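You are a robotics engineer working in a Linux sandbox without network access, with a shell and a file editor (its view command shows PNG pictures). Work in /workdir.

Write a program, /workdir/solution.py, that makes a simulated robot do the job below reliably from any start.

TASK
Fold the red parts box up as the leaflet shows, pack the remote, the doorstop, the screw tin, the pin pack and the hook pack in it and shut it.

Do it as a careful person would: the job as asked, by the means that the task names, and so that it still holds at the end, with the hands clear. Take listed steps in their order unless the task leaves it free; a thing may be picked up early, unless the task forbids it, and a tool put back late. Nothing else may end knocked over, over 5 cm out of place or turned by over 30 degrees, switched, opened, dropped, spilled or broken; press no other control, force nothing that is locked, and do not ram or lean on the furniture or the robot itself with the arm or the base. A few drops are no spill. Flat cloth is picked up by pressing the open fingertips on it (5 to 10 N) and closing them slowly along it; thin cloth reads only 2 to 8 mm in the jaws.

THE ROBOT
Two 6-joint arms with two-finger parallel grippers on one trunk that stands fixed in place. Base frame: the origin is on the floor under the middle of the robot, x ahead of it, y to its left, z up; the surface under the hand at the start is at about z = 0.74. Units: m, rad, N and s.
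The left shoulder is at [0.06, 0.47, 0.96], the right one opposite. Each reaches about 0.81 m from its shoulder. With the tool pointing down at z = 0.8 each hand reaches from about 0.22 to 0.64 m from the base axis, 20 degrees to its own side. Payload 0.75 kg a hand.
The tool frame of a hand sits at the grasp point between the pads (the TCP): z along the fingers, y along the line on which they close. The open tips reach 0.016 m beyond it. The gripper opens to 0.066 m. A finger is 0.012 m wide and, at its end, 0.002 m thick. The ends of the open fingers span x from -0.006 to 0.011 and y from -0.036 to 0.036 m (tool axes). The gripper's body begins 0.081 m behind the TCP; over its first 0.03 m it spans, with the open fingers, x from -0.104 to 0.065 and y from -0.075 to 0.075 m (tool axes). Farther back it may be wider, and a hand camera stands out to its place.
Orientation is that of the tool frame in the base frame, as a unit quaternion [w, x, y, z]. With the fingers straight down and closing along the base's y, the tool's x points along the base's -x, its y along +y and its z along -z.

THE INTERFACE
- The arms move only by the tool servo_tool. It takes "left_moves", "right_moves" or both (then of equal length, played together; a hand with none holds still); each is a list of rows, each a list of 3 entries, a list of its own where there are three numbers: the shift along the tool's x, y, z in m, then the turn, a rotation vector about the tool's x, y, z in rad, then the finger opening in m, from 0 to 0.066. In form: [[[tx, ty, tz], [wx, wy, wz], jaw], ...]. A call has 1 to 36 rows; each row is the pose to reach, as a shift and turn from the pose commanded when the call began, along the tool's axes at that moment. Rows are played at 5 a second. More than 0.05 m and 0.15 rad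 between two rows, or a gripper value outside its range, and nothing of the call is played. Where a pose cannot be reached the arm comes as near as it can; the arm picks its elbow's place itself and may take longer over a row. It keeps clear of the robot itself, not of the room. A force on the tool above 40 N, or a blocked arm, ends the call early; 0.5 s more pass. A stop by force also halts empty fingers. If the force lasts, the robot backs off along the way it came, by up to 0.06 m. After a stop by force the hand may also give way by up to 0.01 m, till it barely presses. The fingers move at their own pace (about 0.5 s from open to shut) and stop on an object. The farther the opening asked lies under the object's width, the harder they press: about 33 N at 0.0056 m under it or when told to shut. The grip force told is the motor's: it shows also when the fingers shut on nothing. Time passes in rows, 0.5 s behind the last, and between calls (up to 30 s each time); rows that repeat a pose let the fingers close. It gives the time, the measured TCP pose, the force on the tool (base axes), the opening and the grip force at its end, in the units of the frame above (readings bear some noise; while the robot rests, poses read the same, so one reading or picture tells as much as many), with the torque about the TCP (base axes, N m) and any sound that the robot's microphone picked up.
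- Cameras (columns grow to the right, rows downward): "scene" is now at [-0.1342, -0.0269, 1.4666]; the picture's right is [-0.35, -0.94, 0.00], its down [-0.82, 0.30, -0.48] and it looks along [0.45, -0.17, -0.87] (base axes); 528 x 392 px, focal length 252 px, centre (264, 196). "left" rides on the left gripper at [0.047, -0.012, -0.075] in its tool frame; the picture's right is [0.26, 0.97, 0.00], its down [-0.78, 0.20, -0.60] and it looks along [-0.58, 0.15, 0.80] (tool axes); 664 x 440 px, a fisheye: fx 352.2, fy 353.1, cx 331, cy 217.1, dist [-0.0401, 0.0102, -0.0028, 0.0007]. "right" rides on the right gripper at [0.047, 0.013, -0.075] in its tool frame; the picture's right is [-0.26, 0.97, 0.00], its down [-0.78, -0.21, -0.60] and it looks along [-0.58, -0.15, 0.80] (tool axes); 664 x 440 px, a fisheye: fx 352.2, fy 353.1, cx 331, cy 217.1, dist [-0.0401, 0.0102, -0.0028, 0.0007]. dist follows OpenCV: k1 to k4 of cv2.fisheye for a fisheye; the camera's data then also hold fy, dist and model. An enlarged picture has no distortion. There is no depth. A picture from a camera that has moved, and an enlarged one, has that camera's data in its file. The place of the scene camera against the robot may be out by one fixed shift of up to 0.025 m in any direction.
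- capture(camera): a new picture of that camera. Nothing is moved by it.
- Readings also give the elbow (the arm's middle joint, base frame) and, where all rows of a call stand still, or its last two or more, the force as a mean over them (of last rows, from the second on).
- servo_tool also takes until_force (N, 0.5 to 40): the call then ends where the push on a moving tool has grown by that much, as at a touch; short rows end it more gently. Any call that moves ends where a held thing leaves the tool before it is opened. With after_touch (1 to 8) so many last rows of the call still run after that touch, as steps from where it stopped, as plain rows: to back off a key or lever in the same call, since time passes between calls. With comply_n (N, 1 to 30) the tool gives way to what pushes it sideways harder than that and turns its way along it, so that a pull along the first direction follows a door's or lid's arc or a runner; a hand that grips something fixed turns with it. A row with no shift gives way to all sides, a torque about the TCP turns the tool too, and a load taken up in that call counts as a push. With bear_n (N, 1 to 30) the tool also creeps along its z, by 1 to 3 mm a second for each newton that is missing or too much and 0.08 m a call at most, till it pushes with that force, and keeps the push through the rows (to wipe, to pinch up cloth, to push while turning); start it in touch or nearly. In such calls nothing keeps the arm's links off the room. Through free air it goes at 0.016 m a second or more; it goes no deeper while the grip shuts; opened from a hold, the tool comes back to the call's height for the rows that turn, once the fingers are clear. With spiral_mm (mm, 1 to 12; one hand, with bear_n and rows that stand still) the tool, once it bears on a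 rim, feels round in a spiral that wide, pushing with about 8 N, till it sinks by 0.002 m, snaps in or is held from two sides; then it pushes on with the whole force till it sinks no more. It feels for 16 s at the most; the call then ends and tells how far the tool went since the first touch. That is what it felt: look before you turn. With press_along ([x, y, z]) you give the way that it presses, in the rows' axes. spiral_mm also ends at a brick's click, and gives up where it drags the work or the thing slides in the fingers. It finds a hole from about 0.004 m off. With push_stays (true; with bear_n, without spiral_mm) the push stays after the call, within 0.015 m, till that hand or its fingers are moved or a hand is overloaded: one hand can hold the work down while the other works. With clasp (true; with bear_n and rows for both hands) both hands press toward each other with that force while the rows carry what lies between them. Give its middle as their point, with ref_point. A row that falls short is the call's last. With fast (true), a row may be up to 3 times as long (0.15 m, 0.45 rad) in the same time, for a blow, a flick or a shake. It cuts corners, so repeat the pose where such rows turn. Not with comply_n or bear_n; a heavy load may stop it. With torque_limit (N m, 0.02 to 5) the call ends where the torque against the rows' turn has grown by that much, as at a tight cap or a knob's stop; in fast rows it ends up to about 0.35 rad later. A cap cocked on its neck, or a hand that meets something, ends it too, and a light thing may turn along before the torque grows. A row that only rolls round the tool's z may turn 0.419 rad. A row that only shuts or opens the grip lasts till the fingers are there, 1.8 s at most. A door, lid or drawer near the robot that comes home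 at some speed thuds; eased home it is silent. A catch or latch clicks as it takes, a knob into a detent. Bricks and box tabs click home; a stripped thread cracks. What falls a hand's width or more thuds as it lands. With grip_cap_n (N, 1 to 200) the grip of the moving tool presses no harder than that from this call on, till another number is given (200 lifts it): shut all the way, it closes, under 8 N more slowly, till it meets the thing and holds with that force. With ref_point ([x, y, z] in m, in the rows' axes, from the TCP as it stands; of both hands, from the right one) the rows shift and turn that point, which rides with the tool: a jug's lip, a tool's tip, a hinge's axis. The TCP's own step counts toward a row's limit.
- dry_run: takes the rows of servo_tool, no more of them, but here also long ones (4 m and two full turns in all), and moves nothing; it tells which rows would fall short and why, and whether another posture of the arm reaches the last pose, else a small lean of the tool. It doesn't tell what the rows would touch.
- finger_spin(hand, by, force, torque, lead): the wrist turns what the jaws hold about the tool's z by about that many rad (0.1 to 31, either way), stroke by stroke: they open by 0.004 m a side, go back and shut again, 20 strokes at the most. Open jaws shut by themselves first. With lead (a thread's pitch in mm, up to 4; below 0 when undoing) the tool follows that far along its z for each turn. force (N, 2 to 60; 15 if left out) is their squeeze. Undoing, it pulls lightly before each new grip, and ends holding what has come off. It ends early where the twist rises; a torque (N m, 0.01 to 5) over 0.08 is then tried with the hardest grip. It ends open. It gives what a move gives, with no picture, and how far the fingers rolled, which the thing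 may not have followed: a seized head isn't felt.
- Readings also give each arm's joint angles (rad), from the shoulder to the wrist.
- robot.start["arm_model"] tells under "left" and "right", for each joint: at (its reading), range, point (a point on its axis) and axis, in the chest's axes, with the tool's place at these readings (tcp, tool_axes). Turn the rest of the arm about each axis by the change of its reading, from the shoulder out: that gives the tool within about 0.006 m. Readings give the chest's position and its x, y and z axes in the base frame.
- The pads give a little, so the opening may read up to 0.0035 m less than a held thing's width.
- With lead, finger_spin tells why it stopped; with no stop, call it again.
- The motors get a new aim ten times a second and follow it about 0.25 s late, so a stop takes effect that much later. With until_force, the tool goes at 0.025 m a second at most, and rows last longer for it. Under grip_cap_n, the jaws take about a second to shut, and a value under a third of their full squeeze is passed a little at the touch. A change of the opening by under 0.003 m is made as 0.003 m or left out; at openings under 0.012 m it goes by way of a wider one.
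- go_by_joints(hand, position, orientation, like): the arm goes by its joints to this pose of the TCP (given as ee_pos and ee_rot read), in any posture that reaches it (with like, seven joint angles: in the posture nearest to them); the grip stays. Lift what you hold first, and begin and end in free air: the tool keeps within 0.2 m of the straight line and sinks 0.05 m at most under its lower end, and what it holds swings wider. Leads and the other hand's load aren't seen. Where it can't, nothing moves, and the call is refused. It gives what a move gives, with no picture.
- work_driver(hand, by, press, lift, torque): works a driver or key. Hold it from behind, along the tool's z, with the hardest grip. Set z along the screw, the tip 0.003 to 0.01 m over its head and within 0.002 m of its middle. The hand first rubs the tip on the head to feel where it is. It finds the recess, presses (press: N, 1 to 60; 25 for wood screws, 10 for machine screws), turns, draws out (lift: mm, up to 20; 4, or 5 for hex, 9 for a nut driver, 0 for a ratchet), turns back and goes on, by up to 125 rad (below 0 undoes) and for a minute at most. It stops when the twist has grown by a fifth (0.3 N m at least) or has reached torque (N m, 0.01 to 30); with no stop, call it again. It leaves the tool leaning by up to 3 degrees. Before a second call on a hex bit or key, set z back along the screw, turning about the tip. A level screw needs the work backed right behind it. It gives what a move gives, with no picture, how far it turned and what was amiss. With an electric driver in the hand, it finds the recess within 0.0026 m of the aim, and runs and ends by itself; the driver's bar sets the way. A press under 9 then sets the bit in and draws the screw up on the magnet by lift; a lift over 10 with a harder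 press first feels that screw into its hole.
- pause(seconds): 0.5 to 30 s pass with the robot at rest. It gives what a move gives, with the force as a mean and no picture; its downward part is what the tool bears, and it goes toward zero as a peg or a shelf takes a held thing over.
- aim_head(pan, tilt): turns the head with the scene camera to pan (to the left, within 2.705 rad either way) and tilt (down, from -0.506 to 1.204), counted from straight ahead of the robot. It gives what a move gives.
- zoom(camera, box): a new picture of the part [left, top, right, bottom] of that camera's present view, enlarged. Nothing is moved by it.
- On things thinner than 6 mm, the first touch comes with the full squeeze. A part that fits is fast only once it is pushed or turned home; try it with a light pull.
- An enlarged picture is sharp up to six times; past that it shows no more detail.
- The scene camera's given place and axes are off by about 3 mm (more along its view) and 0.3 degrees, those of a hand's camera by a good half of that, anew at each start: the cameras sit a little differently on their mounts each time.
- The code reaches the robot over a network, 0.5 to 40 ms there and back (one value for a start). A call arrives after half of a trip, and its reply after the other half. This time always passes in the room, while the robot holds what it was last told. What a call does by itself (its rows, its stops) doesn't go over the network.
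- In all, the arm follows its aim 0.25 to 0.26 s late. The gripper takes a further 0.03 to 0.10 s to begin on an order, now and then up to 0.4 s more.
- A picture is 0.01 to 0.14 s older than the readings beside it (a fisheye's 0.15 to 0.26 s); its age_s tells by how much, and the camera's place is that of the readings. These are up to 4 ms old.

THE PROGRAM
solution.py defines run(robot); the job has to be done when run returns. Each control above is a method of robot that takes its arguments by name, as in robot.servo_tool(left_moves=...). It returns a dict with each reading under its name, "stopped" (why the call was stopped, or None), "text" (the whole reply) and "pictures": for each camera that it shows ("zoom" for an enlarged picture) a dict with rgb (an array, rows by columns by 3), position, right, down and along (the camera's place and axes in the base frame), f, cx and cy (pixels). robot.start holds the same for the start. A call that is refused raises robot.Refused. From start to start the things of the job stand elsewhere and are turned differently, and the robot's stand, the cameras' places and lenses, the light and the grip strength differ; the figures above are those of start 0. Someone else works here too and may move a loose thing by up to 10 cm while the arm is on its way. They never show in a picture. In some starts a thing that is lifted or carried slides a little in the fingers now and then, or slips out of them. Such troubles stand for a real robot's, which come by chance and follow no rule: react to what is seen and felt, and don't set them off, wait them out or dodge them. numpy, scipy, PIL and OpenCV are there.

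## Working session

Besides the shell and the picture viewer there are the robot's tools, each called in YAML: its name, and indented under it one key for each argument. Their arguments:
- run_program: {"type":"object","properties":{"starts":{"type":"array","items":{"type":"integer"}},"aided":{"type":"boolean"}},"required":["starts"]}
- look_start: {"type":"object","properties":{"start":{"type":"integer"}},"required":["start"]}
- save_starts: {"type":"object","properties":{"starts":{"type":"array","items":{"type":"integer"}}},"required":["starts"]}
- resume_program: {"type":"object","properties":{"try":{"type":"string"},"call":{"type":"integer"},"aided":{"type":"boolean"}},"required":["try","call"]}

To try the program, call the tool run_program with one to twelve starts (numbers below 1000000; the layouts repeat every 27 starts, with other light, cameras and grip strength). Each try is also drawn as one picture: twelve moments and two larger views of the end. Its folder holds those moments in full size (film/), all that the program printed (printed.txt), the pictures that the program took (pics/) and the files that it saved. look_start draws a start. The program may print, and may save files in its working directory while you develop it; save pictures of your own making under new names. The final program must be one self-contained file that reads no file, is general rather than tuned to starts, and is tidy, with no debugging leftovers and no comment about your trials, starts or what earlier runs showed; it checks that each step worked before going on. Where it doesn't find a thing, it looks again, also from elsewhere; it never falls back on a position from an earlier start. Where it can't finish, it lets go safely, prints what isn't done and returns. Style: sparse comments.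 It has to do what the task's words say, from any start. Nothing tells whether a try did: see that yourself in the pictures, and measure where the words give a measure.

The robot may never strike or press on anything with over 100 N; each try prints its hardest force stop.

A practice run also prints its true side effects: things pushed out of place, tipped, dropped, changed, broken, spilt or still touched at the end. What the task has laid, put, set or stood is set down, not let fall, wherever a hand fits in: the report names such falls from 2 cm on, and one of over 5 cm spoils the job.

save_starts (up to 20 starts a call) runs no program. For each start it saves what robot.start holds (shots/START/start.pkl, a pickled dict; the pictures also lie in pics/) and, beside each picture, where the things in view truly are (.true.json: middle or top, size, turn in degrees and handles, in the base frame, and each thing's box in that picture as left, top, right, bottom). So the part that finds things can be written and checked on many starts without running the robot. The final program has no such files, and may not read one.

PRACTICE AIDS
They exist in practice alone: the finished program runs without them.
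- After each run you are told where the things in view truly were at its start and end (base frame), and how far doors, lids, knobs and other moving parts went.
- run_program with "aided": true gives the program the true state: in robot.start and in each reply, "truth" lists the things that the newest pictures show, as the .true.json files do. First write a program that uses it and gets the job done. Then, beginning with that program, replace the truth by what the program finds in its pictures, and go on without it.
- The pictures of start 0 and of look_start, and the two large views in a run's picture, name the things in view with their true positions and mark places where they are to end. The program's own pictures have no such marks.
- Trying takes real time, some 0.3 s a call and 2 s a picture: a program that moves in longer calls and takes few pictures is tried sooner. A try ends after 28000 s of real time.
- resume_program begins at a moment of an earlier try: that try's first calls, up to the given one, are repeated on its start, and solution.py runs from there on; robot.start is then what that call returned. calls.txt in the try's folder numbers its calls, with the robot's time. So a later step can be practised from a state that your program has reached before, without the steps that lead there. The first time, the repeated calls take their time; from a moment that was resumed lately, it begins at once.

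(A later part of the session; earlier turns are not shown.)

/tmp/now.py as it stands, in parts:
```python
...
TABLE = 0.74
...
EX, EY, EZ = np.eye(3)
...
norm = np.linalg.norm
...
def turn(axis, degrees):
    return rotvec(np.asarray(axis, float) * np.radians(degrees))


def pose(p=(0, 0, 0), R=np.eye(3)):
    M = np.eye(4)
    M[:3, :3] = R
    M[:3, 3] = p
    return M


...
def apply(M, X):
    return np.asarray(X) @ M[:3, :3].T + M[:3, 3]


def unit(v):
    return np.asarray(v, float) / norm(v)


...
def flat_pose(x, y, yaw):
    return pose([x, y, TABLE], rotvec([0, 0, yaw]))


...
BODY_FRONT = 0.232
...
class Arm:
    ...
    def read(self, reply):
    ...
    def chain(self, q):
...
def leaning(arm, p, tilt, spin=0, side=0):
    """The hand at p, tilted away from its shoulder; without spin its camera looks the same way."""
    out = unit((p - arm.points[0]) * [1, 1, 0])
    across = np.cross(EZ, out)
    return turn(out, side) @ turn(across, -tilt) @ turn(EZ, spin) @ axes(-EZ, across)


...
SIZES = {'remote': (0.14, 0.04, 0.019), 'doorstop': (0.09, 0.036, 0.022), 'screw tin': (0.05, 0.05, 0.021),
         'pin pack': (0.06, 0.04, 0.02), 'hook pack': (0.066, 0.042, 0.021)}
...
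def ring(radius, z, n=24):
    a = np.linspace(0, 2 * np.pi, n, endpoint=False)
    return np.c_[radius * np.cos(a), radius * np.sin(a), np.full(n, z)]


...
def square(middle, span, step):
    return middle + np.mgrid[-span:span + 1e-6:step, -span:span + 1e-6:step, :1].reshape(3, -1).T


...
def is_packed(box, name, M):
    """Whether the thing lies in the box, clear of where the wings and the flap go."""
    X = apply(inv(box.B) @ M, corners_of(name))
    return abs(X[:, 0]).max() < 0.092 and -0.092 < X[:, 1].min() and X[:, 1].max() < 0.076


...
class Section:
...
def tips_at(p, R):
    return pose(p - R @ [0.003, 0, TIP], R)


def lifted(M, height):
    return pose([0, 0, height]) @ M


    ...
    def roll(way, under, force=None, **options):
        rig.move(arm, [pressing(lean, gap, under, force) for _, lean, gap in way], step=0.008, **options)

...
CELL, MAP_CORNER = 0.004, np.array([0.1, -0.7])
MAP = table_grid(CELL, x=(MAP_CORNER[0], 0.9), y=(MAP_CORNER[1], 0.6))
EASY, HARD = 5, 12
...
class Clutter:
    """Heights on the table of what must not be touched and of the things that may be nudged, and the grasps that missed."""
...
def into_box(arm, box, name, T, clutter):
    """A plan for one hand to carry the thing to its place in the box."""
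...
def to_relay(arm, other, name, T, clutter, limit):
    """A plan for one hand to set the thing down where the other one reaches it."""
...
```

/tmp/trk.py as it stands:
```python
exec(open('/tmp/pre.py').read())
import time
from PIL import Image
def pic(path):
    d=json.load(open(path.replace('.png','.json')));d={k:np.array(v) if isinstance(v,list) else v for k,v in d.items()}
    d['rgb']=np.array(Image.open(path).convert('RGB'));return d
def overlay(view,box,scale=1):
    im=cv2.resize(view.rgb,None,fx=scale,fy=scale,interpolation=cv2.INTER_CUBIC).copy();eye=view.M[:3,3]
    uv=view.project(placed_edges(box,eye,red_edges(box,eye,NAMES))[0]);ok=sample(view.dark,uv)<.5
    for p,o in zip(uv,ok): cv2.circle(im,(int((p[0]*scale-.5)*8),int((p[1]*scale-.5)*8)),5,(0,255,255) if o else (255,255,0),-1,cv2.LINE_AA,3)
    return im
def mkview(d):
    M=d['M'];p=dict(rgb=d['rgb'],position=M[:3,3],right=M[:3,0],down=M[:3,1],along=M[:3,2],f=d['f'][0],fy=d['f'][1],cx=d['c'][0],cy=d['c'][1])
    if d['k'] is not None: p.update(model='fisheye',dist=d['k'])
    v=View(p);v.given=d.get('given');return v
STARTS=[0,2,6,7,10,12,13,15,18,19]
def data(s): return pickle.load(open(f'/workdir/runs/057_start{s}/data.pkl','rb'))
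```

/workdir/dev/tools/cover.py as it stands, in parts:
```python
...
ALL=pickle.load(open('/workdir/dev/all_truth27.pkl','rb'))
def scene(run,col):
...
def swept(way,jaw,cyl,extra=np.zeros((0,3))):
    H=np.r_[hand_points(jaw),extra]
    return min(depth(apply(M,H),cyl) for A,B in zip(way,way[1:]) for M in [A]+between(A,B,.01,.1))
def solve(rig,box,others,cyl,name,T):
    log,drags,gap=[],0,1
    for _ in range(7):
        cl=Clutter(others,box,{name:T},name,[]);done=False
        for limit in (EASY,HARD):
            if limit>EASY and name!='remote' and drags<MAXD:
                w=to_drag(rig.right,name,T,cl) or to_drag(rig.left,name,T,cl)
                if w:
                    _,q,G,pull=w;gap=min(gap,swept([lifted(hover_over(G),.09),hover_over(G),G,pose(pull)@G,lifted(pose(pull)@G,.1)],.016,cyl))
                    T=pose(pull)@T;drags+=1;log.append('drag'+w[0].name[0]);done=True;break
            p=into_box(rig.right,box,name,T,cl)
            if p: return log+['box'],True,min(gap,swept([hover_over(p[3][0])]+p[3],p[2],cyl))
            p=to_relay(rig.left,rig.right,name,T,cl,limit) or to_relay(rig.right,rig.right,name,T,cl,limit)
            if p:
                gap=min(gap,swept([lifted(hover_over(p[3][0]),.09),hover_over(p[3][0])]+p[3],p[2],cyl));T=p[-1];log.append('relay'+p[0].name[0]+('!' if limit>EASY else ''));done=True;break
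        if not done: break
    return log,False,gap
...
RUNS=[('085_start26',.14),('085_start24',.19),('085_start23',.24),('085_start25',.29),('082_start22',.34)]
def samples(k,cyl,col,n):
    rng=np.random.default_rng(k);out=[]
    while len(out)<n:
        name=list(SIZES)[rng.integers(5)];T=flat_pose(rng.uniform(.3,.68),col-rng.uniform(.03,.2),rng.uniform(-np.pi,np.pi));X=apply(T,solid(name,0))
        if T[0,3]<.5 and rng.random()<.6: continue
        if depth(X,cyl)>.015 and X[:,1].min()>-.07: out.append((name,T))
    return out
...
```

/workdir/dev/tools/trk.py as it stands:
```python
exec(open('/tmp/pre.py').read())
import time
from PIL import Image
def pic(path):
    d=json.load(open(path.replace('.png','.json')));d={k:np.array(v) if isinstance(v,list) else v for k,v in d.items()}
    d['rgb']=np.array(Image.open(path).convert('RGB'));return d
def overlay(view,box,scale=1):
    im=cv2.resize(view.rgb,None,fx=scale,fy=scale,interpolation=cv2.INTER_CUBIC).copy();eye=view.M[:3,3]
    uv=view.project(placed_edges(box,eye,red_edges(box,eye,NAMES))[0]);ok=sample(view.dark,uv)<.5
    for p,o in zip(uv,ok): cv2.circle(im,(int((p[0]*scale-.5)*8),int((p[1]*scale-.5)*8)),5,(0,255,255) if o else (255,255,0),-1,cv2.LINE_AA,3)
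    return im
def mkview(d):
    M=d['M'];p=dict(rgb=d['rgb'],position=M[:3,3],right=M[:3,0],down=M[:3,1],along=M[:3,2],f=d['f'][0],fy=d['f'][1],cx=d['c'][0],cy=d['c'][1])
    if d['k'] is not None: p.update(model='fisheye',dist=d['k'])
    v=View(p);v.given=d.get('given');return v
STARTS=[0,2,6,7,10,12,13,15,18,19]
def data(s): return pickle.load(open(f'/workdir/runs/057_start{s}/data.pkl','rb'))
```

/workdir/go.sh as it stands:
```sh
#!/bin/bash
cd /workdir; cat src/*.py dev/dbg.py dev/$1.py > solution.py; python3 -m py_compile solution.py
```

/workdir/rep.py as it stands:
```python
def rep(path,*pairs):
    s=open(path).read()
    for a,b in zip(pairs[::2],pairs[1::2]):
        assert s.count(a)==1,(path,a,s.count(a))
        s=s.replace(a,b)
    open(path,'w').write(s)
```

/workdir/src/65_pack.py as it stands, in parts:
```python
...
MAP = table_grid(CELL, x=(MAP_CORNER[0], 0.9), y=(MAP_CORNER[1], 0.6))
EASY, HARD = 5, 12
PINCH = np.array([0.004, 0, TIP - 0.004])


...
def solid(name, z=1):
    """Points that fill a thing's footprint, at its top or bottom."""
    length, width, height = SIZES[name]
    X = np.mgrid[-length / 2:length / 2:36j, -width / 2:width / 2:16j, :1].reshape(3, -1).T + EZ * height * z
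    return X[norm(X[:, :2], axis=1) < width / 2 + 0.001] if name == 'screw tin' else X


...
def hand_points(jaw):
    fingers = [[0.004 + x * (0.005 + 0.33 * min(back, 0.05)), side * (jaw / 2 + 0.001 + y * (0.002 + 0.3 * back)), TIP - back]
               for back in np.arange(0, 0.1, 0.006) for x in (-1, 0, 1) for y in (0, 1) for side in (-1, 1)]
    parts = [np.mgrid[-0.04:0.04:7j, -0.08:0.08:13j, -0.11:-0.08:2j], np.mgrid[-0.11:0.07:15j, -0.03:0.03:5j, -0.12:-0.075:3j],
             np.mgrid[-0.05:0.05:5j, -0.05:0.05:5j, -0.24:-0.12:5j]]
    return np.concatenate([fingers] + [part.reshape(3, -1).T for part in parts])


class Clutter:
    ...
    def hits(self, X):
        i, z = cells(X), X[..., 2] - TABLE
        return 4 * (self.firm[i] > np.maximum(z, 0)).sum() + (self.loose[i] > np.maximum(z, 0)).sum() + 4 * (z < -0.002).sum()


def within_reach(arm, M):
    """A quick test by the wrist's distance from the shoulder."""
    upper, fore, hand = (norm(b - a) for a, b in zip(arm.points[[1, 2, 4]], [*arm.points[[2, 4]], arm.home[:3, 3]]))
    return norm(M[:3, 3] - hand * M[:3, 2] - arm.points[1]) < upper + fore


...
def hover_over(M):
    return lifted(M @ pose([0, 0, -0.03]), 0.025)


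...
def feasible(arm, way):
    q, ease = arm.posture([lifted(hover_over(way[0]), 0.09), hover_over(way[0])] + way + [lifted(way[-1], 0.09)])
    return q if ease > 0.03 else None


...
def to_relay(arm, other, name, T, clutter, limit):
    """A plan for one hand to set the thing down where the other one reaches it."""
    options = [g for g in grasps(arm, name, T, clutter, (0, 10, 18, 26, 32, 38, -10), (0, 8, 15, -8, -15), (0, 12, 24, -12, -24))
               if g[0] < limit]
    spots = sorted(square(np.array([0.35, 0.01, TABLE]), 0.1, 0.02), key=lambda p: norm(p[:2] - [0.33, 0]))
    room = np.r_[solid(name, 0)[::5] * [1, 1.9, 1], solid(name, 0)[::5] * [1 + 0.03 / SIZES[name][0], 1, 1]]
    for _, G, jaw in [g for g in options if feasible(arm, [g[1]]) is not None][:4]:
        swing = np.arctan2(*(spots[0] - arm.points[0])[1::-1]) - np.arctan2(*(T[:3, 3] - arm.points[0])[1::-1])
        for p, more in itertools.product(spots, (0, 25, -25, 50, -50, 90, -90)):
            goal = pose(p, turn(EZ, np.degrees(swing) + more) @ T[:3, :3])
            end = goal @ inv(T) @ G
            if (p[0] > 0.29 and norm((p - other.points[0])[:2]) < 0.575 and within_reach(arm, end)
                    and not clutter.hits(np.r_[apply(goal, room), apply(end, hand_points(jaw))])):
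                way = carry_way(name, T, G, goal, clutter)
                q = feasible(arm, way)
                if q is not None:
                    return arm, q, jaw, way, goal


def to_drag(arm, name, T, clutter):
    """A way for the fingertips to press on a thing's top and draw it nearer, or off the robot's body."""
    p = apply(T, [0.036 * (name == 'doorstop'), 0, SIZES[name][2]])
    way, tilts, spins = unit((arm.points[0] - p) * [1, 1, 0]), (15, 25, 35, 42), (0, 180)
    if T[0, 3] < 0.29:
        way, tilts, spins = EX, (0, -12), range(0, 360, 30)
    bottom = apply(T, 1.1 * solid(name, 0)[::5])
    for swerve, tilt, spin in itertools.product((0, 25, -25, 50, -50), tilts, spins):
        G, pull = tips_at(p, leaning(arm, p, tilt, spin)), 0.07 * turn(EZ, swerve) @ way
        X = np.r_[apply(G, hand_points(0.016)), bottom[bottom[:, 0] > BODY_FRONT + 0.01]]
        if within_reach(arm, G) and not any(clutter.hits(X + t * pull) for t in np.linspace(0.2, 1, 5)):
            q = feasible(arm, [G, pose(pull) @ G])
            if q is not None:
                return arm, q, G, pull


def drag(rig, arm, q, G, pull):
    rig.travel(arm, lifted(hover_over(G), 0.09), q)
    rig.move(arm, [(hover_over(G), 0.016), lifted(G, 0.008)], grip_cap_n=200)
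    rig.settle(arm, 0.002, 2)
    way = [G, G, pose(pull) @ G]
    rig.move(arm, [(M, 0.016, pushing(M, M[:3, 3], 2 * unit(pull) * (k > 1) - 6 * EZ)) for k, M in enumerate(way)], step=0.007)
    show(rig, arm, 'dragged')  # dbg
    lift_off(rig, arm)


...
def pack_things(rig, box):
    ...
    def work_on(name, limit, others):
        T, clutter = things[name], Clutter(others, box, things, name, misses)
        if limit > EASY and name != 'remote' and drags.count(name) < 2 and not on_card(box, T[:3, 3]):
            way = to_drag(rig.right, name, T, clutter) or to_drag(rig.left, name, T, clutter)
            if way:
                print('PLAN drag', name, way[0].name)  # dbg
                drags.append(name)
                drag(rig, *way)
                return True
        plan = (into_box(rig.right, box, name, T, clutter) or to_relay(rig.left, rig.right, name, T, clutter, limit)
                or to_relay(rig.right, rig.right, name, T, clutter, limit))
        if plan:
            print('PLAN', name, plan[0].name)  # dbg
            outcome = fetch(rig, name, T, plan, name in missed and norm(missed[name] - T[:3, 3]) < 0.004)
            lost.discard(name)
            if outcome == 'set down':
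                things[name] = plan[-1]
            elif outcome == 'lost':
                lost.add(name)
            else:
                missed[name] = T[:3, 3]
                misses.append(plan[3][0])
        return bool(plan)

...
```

```bash
cd /workdir && python3 - <<'E'
from rep import rep
s=open('src/65_pack.py').read()
a=s.index('def to_drag'); b=s.index('def drag(')
new='''def forearm(arm, M, q):
    """Points along the underside of the forearm while the tool is at M."""
    P = arm.chain(arm.solve(M, q)[0])[3]
    return np.concatenate([np.linspace(P[2], P[4], 20) + step for step in ring(0.03, -0.04, 6)])


def to_drag(arms, name, T, clutter):
    """A way for the fingertips to press on a thing's top and draw it toward the relay place, or off the robot's body."""
    p = apply(T, [0.036 * (name == 'doorstop'), 0, SIZES[name][2]])
    way, tilts, spins = unit((RELAY - p) * [1, 1, 0]), (15, 25, 35, 42, 49, 55), (0, 180, 90, -90)
    if T[0, 3] < 0.29:
        way, tilts, spins = EX, (0, -12), range(0, 360, 30)
    bottom, hand = apply(T, 1.1 * solid(name, 0)[::5]), hand_points(0.016)
    bottom = bottom[bottom[:, 0] > BODY_FRONT + 0.01]
    options = itertools.product(tilts, (0, 12, -12, 24, -24, 36, -36), (0, 20, -20, 40, -40, 60, -60))
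    for (tilt, side, swerve), spin, arm in itertools.product(sorted(options, key=lambda o: norm(np.multiply(o, [1, 1, 0.6]))), spins, arms):
        G, pull = tips_at(p, leaning(arm, p, tilt, spin, side)), 0.07 * turn(EZ, swerve) @ way
        X = apply(G, hand)
        if (within_reach(arm, G) and not clutter.hits(np.r_[X, apply(hover_over(G), hand)])
                and not any(clutter.hits(np.r_[X, bottom] + t * pull) for t in np.linspace(0.2, 1, 5))):
            q = feasible(arm, [G, pose(pull) @ G])
            if q is not None and not any(clutter.hits(forearm(arm, M, q)) for M in (G, pose(pull) @ G)):
                return arm, q, G, pull


'''
open('src/65_pack.py','w').write(s[:a]+new+s[b:])
rep('src/65_pack.py',"EASY, HARD = 5, 12\n","EASY, HARD = 5, 12\nRELAY, MOST_DRAGS = np.array([0.33, 0, TABLE]), 4\n",
"sorted(square(np.array([0.35, 0.01, TABLE]), 0.1, 0.02), key=lambda p: norm(p[:2] - [0.33, 0]))","sorted(square(RELAY + [0.02, 0.01, 0], 0.1, 0.02), key=lambda p: norm(p - RELAY))",
"drags.count(name) < 2","drags.count(name) < MOST_DRAGS",
"to_drag(rig.right, name, T, clutter) or to_drag(rig.left, name, T, clutter)","to_drag(rig.arms, name, T, clutter)")
rep('dev/tools/cover.py',"to_drag(rig.right,name,T,cl) or to_drag(rig.left,name,T,cl)","to_drag(rig.arms,name,T,cl)","log.append('drag'+w[0].name[0])","log.append('drag'+w[0].name[0]+'%.0f'%np.degrees(np.arccos(-G[2,2])))")
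E
export OMP_NUM_THREADS=1 OPENBLAS_NUM_THREADS=1; (python3 dev/tools/cover.py 20 0 2 4 > /tmp/c0.txt 2>&1 &  python3 dev/tools/cover.py 20 1 3 > /tmp/c1.txt 2>&1; wait); cat /tmp/c0.txt /tmp/c1.txt
```

```text
085_start26 pin pack [0.647 0.007] 83 dy -0.133 reach 0.75 [] DEAD gap 1.000
085_start26 screw tin [0.626 0.104] 83 dy -0.036 reach 0.67 [] DEAD gap 1.000
085_start26 hook pack [0.628 0.018] -72 dy -0.122 reach 0.73 [] DEAD gap 1.000
085_start26 pin pack [ 0.673 -0.007] 54 dy -0.147 reach 0.78 [] DEAD gap 1.000
085_start26 pin pack [0.633 0.1  ] -59 dy -0.040 reach 0.68 [] DEAD gap 1.000
085_start26 screw tin [0.663 0.025] -27 dy -0.115 reach 0.75 [] DEAD gap 1.000
085_start26 remote [0.588 0.025] 11 dy -0.115 reach 0.69 [] DEAD gap 1.000
085_start26 pin pack [0.654 0.09 ] 82 dy -0.050 reach 0.71 [] DEAD gap 1.000
085_start26 remote [0.653 0.099] 123 dy -0.041 reach 0.70 [] DEAD gap 1.000
085_start26 dead 9 of 20 24 s
085_start23 pin pack [0.667 0.171] 68 dy -0.069 reach 0.68 [] DEAD gap 1.000
085_start23 dead 1 of 20 42 s
082_start22 remote [0.433 0.272] 8 dy -0.068 reach 0.42 ['relayl', 'box'] OK gap 0.002
082_start22 hook pack [0.521 0.264] 155 dy -0.076 reach 0.50 ['relayl', 'box'] OK gap -0.000
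082_start22 hook pack [0.599 0.204] -94 dy -0.136 reach 0.60 ['relayl', 'box'] OK gap 0.003
082_start22 dead 0 of 20 60 s
085_start24 screw tin [0.661 0.135] 162 dy -0.055 reach 0.69 [] DEAD gap 1.000
085_start24 pin pack [0.669 0.072] -138 dy -0.118 reach 0.73 [] DEAD gap 1.000
085_start24 screw tin [0.595 0.056] 150 dy -0.134 reach 0.68 ['relayl', 'box'] OK gap 0.002
085_start24 screw tin [0.624 0.059] -86 dy -0.131 reach 0.70 ['relayl', 'box'] OK gap 0.003
085_start24 pin pack [0.619 0.073] 4 dy -0.117 reach 0.69 ['relayl', 'box'] OK gap -0.000
085_start24 doorstop [0.627 0.011] -10 dy -0.179 reach 0.73 [] DEAD gap 1.000
085_start24 hook pack [0.666 0.134] -6 dy -0.056 reach 0.69 [] DEAD gap 1.000
085_start24 pin pack [0.599 0.118] 175 dy -0.072 reach 0.64 ['dragl43', 'relayl', 'box'] OK gap 0.006
085_start24 dead 4 of 21 34 s
085_start25 hook pack [0.612 0.217] -6 dy -0.073 reach 0.61 ['relayl', 'box'] OK gap 0.000
085_start25 dead 0 of 20 54 s
```

```bash
cd /workdir && cat > /tmp/r4.py <<'E'
import sys
__name__='x'
exec(open('/workdir/dev/tools/cover.py').read())
mode=sys.argv[1]
if 'steep' in mode:
    import inspect
    s=src[src.index('def to_drag'):src.index('def drag(')].replace('(15, 25, 35, 42, 49, 55)','(15, 25, 35, 42, 49, 55, 61, 66)').replace('(0, 12, -12, 24, -24, 36, -36)','(0, 12, -12, 24, -24, 36, -36, 48, -48)');exec(s)
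for k in (0,1):
    run,col=RUNS[k];rig,box,others,cyl=scene(run,col);bad=0
    if 'true' in mode:
        others=np.max([(np.hypot(MAP[...,0]-c[0],MAP[...,1]-c[1])<c[2]+.006)*(c[3]+.006) for c in cyl]+[0.05*(MAP[...,0]<BODY_FRONT+.01)],axis=0).astype(np.float32)
    for name,T in samples(k,cyl,col,20):
        if norm(T[:2,3]-[.06,.47])<.66: continue
        log,ok,gap=solve(rig,box,others,cyl,name,T);bad+=not ok
        print(mode,k,name,np.round(T[:2,3],3),log,'OK' if ok else 'DEAD','%.3f'%gap) if not ok or 'drag' in str(log) else 0
    print(mode,run,'dead',bad)
E
export OMP_NUM_THREADS=1 OPENBLAS_NUM_THREADS=1; (python3 /tmp/r4.py steep > /tmp/c0.txt 2>&1 &  python3 /tmp/r4.py true > /tmp/c1.txt 2>&1; wait); cat /tmp/c0.txt /tmp/c1.txt; grep -h -B1 -A3 "has moved\|is not there" runs/07[7-9]*/printed.txt runs/08[01]*/printed.txt | grep -A3 -B1 "thing" | cut -c1-130 | head -40
```

```text
steep 0 pin pack [0.647 0.007] [] DEAD 1.000
steep 0 pin pack [ 0.655 -0.029] ['dragr56', 'dragr50', 'relayl', 'box'] OK 0.015
steep 0 screw tin [0.626 0.104] [] DEAD 1.000
steep 0 hook pack [0.628 0.018] [] DEAD 1.000
steep 0 pin pack [ 0.673 -0.007] [] DEAD 1.000
steep 0 pin pack [0.633 0.1  ] [] DEAD 1.000
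steep 0 screw tin [0.663 0.025] [] DEAD 1.000
steep 0 remote [0.588 0.025] [] DEAD 1.000
steep 0 screw tin [0.599 0.04 ] ['dragr56', 'relayl', 'box'] OK 0.016
steep 0 pin pack [0.654 0.09 ] [] DEAD 1.000
steep 0 remote [0.653 0.099] [] DEAD 1.000
steep 0 hook pack [0.611 0.003] ['dragr42', 'relayl', 'box'] OK 0.006
steep 085_start26 dead 9
steep 1 screw tin [0.661 0.135] [] DEAD 1.000
steep 1 pin pack [0.669 0.072] [] DEAD 1.000
steep 1 doorstop [0.627 0.011] [] DEAD 1.000
steep 1 hook pack [0.666 0.134] [] DEAD 1.000
steep 1 hook pack [0.649 0.019] ['dragl56', 'relayl', 'box'] OK 0.008
steep 1 pin pack [0.63  0.053] ['dragl35', 'relayl', 'box'] OK 0.004
steep 1 doorstop [0.601 0.031] ['dragl35', 'relayr', 'box'] OK 0.006
steep 085_start24 dead 4
true 0 pin pack [0.647 0.007] [] DEAD 1.000
true 0 pin pack [ 0.655 -0.029] ['dragr56', 'dragr50', 'relayl', 'box'] OK 0.009
true 0 screw tin [0.626 0.104] [] DEAD 1.000
true 0 hook pack [0.628 0.018] [] DEAD 1.000
true 0 pin pack [ 0.673 -0.007] [] DEAD 1.000
true 0 pin pack [0.633 0.1  ] [] DEAD 1.000
true 0 screw tin [0.663 0.025] [] DEAD 1.000
true 0 remote [0.588 0.025] [] DEAD 1.000
true 0 screw tin [0.599 0.04 ] ['dragl48', 'relayl', 'box'] OK 0.007
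true 0 pin pack [0.654 0.09 ] [] DEAD 1.000
true 0 remote [0.653 0.099] [] DEAD 1.000
true 0 hook pack [0.611 0.003] ['dragr42', 'relayl', 'box'] OK 0.007
true 085_start26 dead 9
true 1 screw tin [0.661 0.135] [] DEAD 1.000
true 1 pin pack [0.669 0.072] [] DEAD 1.000
true 1 pin pack [0.619 0.073] ['dragl42', 'relayl', 'box'] OK 0.008
true 1 doorstop [0.627 0.011] [] DEAD 1.000
true 1 hook pack [0.666 0.134] [] DEAD 1.000
true 1 hook pack [0.649 0.019] ['dragl56', 'relayl', 'box'] OK 0.008
true 1 pin pack [0.63  0.053] ['dragl37', 'relayl', 'box'] OK 0.014
true 1 doorstop [0.601 0.031] ['dragl37', 'relayl', 'box'] OK 0.015
true 085_start24 dead 4
   hand sees remote 0.24 [-14.   -9.5   0. ] 11.0 z [ 0.  0. -1.]
   stopped: the thing has moved
   locate 0.96 [ 0.389 -0.179] 0.2 near=87 nbe=90 far=89 fbe=89 | T [0.38, -0.181, 0.742] 0/0 flap=70 nw=91
   look remote 0.24 [0.313 0.152 0.74 ] 94
   look remote 0.49 [ 0.259 -0.163  0.74 ] 91
--
   hand sees screw tin 0.33 [ 2.  -9.5  0. ] -6.5 z [ 0.  0. -1.]
   stopped: the thing is not there
   locate 0.95 [ 0.39  -0.178] -0.3 near=87 nbe=90 far=89 fbe=89 | T [0.386, -0.181, 0.741] -1/0 fw=92 flap=66 nw=90
   look remote 0.92 [ 0.444 -0.182  0.743] 89
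   look doorstop 1.0 [ 0.392 -0.154  0.743] -91
--
   hand sees screw tin 0.19 [  0.  -19.5   0. ] -6.5 z [ 0.24  0.19 -0.95]
   stopped: the thing is not there
   locate 0.96 [ 0.395 -0.178] -0.3 near=88 nbe=90 far=88 fbe=89 | T [0.395, -0.172, 0.741] 0/0 fw=92 flap=67 nw=92
   look remote 0.88 [ 0.448 -0.177  0.743] 90
   look doorstop 1.0 [ 0.396 -0.157  0.743] 89
--
   hand sees screw tin 0.62 [-20.   19.5   0. ] -6.5 z [ 0.  0. -1.]
   stopped: the thing has moved
   locate 0.96 [ 0.395 -0.179] -0.0 near=88 nbe=90 far=89 fbe=90 | T [0.403, -0.183, 0.741] 0/0 fw=91 flap=67 nw=93
   look remote 0.94 [ 0.449 -0.187  0.743] 90
   look doorstop 1.0 [ 0.396 -0.152  0.743] -90
--
   hand sees doorstop 0.03 [17. 18.  0.] 8.5 z [ 0.  0. -1.]
   stopped: the thing has moved
   locate 0.96 [ 0.391 -0.177] -0.1 near=88 nbe=89 far=88 fbe=88 | T [0.395, -0.171, 0.741] 1/0 fw=94 flap=67 nw=93
   look remote 0.94 [ 0.449 -0.18   0.743] 90
   look doorstop 0.13 [0.339 0.023 0.74 ] -6
```

```bash
cd /workdir && cat > /tmp/r5.py <<'E'
import sys
__name__='x'
exec(open('/workdir/dev/tools/cover.py').read())
COL={1:.34,3:.24,4:.34,11:.29}
scenes={}
def get(col):
    k=int(np.argmin([abs(c-col) for _,c in RUNS]))
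    if k not in scenes: scenes[k]=scene(*RUNS[k])
    rig,box,others,cyl=scenes[k];d=col-RUNS[k][1];cyl=cyl+[0,d,0,0]
    return rig,box,np.roll(others,int(round(d/CELL)),1),cyl
for s in map(int,sys.argv[1:]):
    A=ALL[s];col=([t['centre'][1] for n,t in A.items() if n in('top hub','new brake','narrow film roll')]+[COL.get(s)])[0]
    rig,box,others,cyl=get(col)
    things={n:flat_pose(*A[n]['centre'][:2],np.radians(A[n]['yaw']+(0 if n in('doorstop','screw tin') else 90))) for n in SIZES}
    log,drags,gap=[],[],1
    for _ in range(25):
        due=[n for n,M in things.items() if not is_packed(box,n,M)];did=False
        for name,limit in [(n,EASY) for n in due]+[(n,HARD) for n in due]:
            T=things[name];cl=Clutter(others,box,things,name,[])
            if limit>EASY and name!='remote' and drags.count(name)<MOST_DRAGS:
                w=to_drag(rig.arms,name,T,cl)
                if w:
                    _,q,G,pull=w;gap=min(gap,swept([lifted(hover_over(G),.09),hover_over(G),G,pose(pull)@G],.016,cyl));things[name]=pose(pull)@T;drags.append(name);log.append(name[:3]+':DRAG'+w[0].name[0]+'%.0f'%np.degrees(np.arccos(-G[2,2])));did=True;break
            p=into_box(rig.right,box,name,T,cl);kind='box'
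            if not p: p=to_relay(rig.left,rig.right,name,T,cl,limit) or to_relay(rig.right,rig.right,name,T,cl,limit);kind='rel'
            if p:
                gap=min(gap,swept([lifted(hover_over(p[3][0]),.09),hover_over(p[3][0])]+p[3],p[2],cyl));things[name]=p[-1];did=True
                if kind=='rel': log.append(name[:3]+':'+p[0].name[0]+'!'*(limit>EASY))
                break
        if not did: break
    print(s,col,'DEAD '+str(due) if due else 'ok',' '.join(log),'gap %.3f'%gap,flush=True)
E
export OMP_NUM_THREADS=1 OPENBLAS_NUM_THREADS=1; (python3 /tmp/r5.py $(seq 0 2 26) > /tmp/c0.txt 2>&1 &  python3 /tmp/r5.py $(seq 1 2 26) > /tmp/c1.txt 2>&1; wait); sort -n /tmp/c0.txt /tmp/c1.txt; cat dev/full.py; ./go.sh full
```

```text
0 0.24 ok doo:l scr:l hoo:l pin:DRAGr25 pin:l gap 0.016
1 0.34 ok rem:l doo:l scr:l pin:l hoo:l gap -0.005
2 0.24 ok rem:l scr:l pin:l hoo:l gap 0.008
3 0.24 ok doo:l pin:l hoo:r gap 0.009
4 0.34 ok rem:l doo:l scr:l pin:l hoo:l gap 0.051
5 0.19 ok doo:l scr:l pin:l hoo:DRAGr35 hoo:l gap 0.014
6 0.24 ok doo:l scr:l pin:l hoo:l gap 0.006
7 0.34 ok rem:l doo:l scr:l pin:l hoo:l gap -0.001
8 0.34 ok rem:l doo:l scr:l pin:l hoo:l gap -0.006
9 0.34 ok rem:l doo:l scr:l pin:l hoo:l gap 0.039
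10 0.29 ok rem:l doo:l pin:l hoo:l gap 0.013
11 0.29 ok rem:l doo:l scr:l pin:l gap 0.029
12 0.29 ok doo:l pin:l hoo:DRAGr35 hoo:l gap 0.021
13 0.34 ok doo:l scr:l pin:l hoo:l gap 0.018
14 0.34 ok rem:l doo:l scr:l pin:l hoo:DRAGl25 hoo:l gap 0.042
15 0.24 ok doo:l scr:l pin:l hoo:l gap 0.011
16 0.24 ok doo:l pin:l hoo:r gap 0.001
17 0.24 ok doo:l scr:l pin:l hoo:r gap 0.035
18 0.39 ok rem:l doo:l scr:l pin:l hoo:l gap 0.058
19 0.29 ok scr:l rem:l doo:l hoo:l gap 0.014
20 0.29 ok doo:l scr:l pin:l hoo:DRAGl39 hoo:l gap 0.009
21 0.24 ok doo:l scr:l pin:l hoo:l gap 0.011
22 0.34 ok doo:l rem:l pin:l hoo:l gap 0.030
23 0.24 ok doo:l scr:l pin:l hoo:DRAGl35 hoo:l gap 0.006
24 0.19 ok hoo:r pin:DRAGl43 pin:l gap 0.006
25 0.29 ok doo:l scr:l pin:l hoo:l gap 0.014
26 0.14 ok pin:r scr:DRAGr42 scr:l gap 0.025
```

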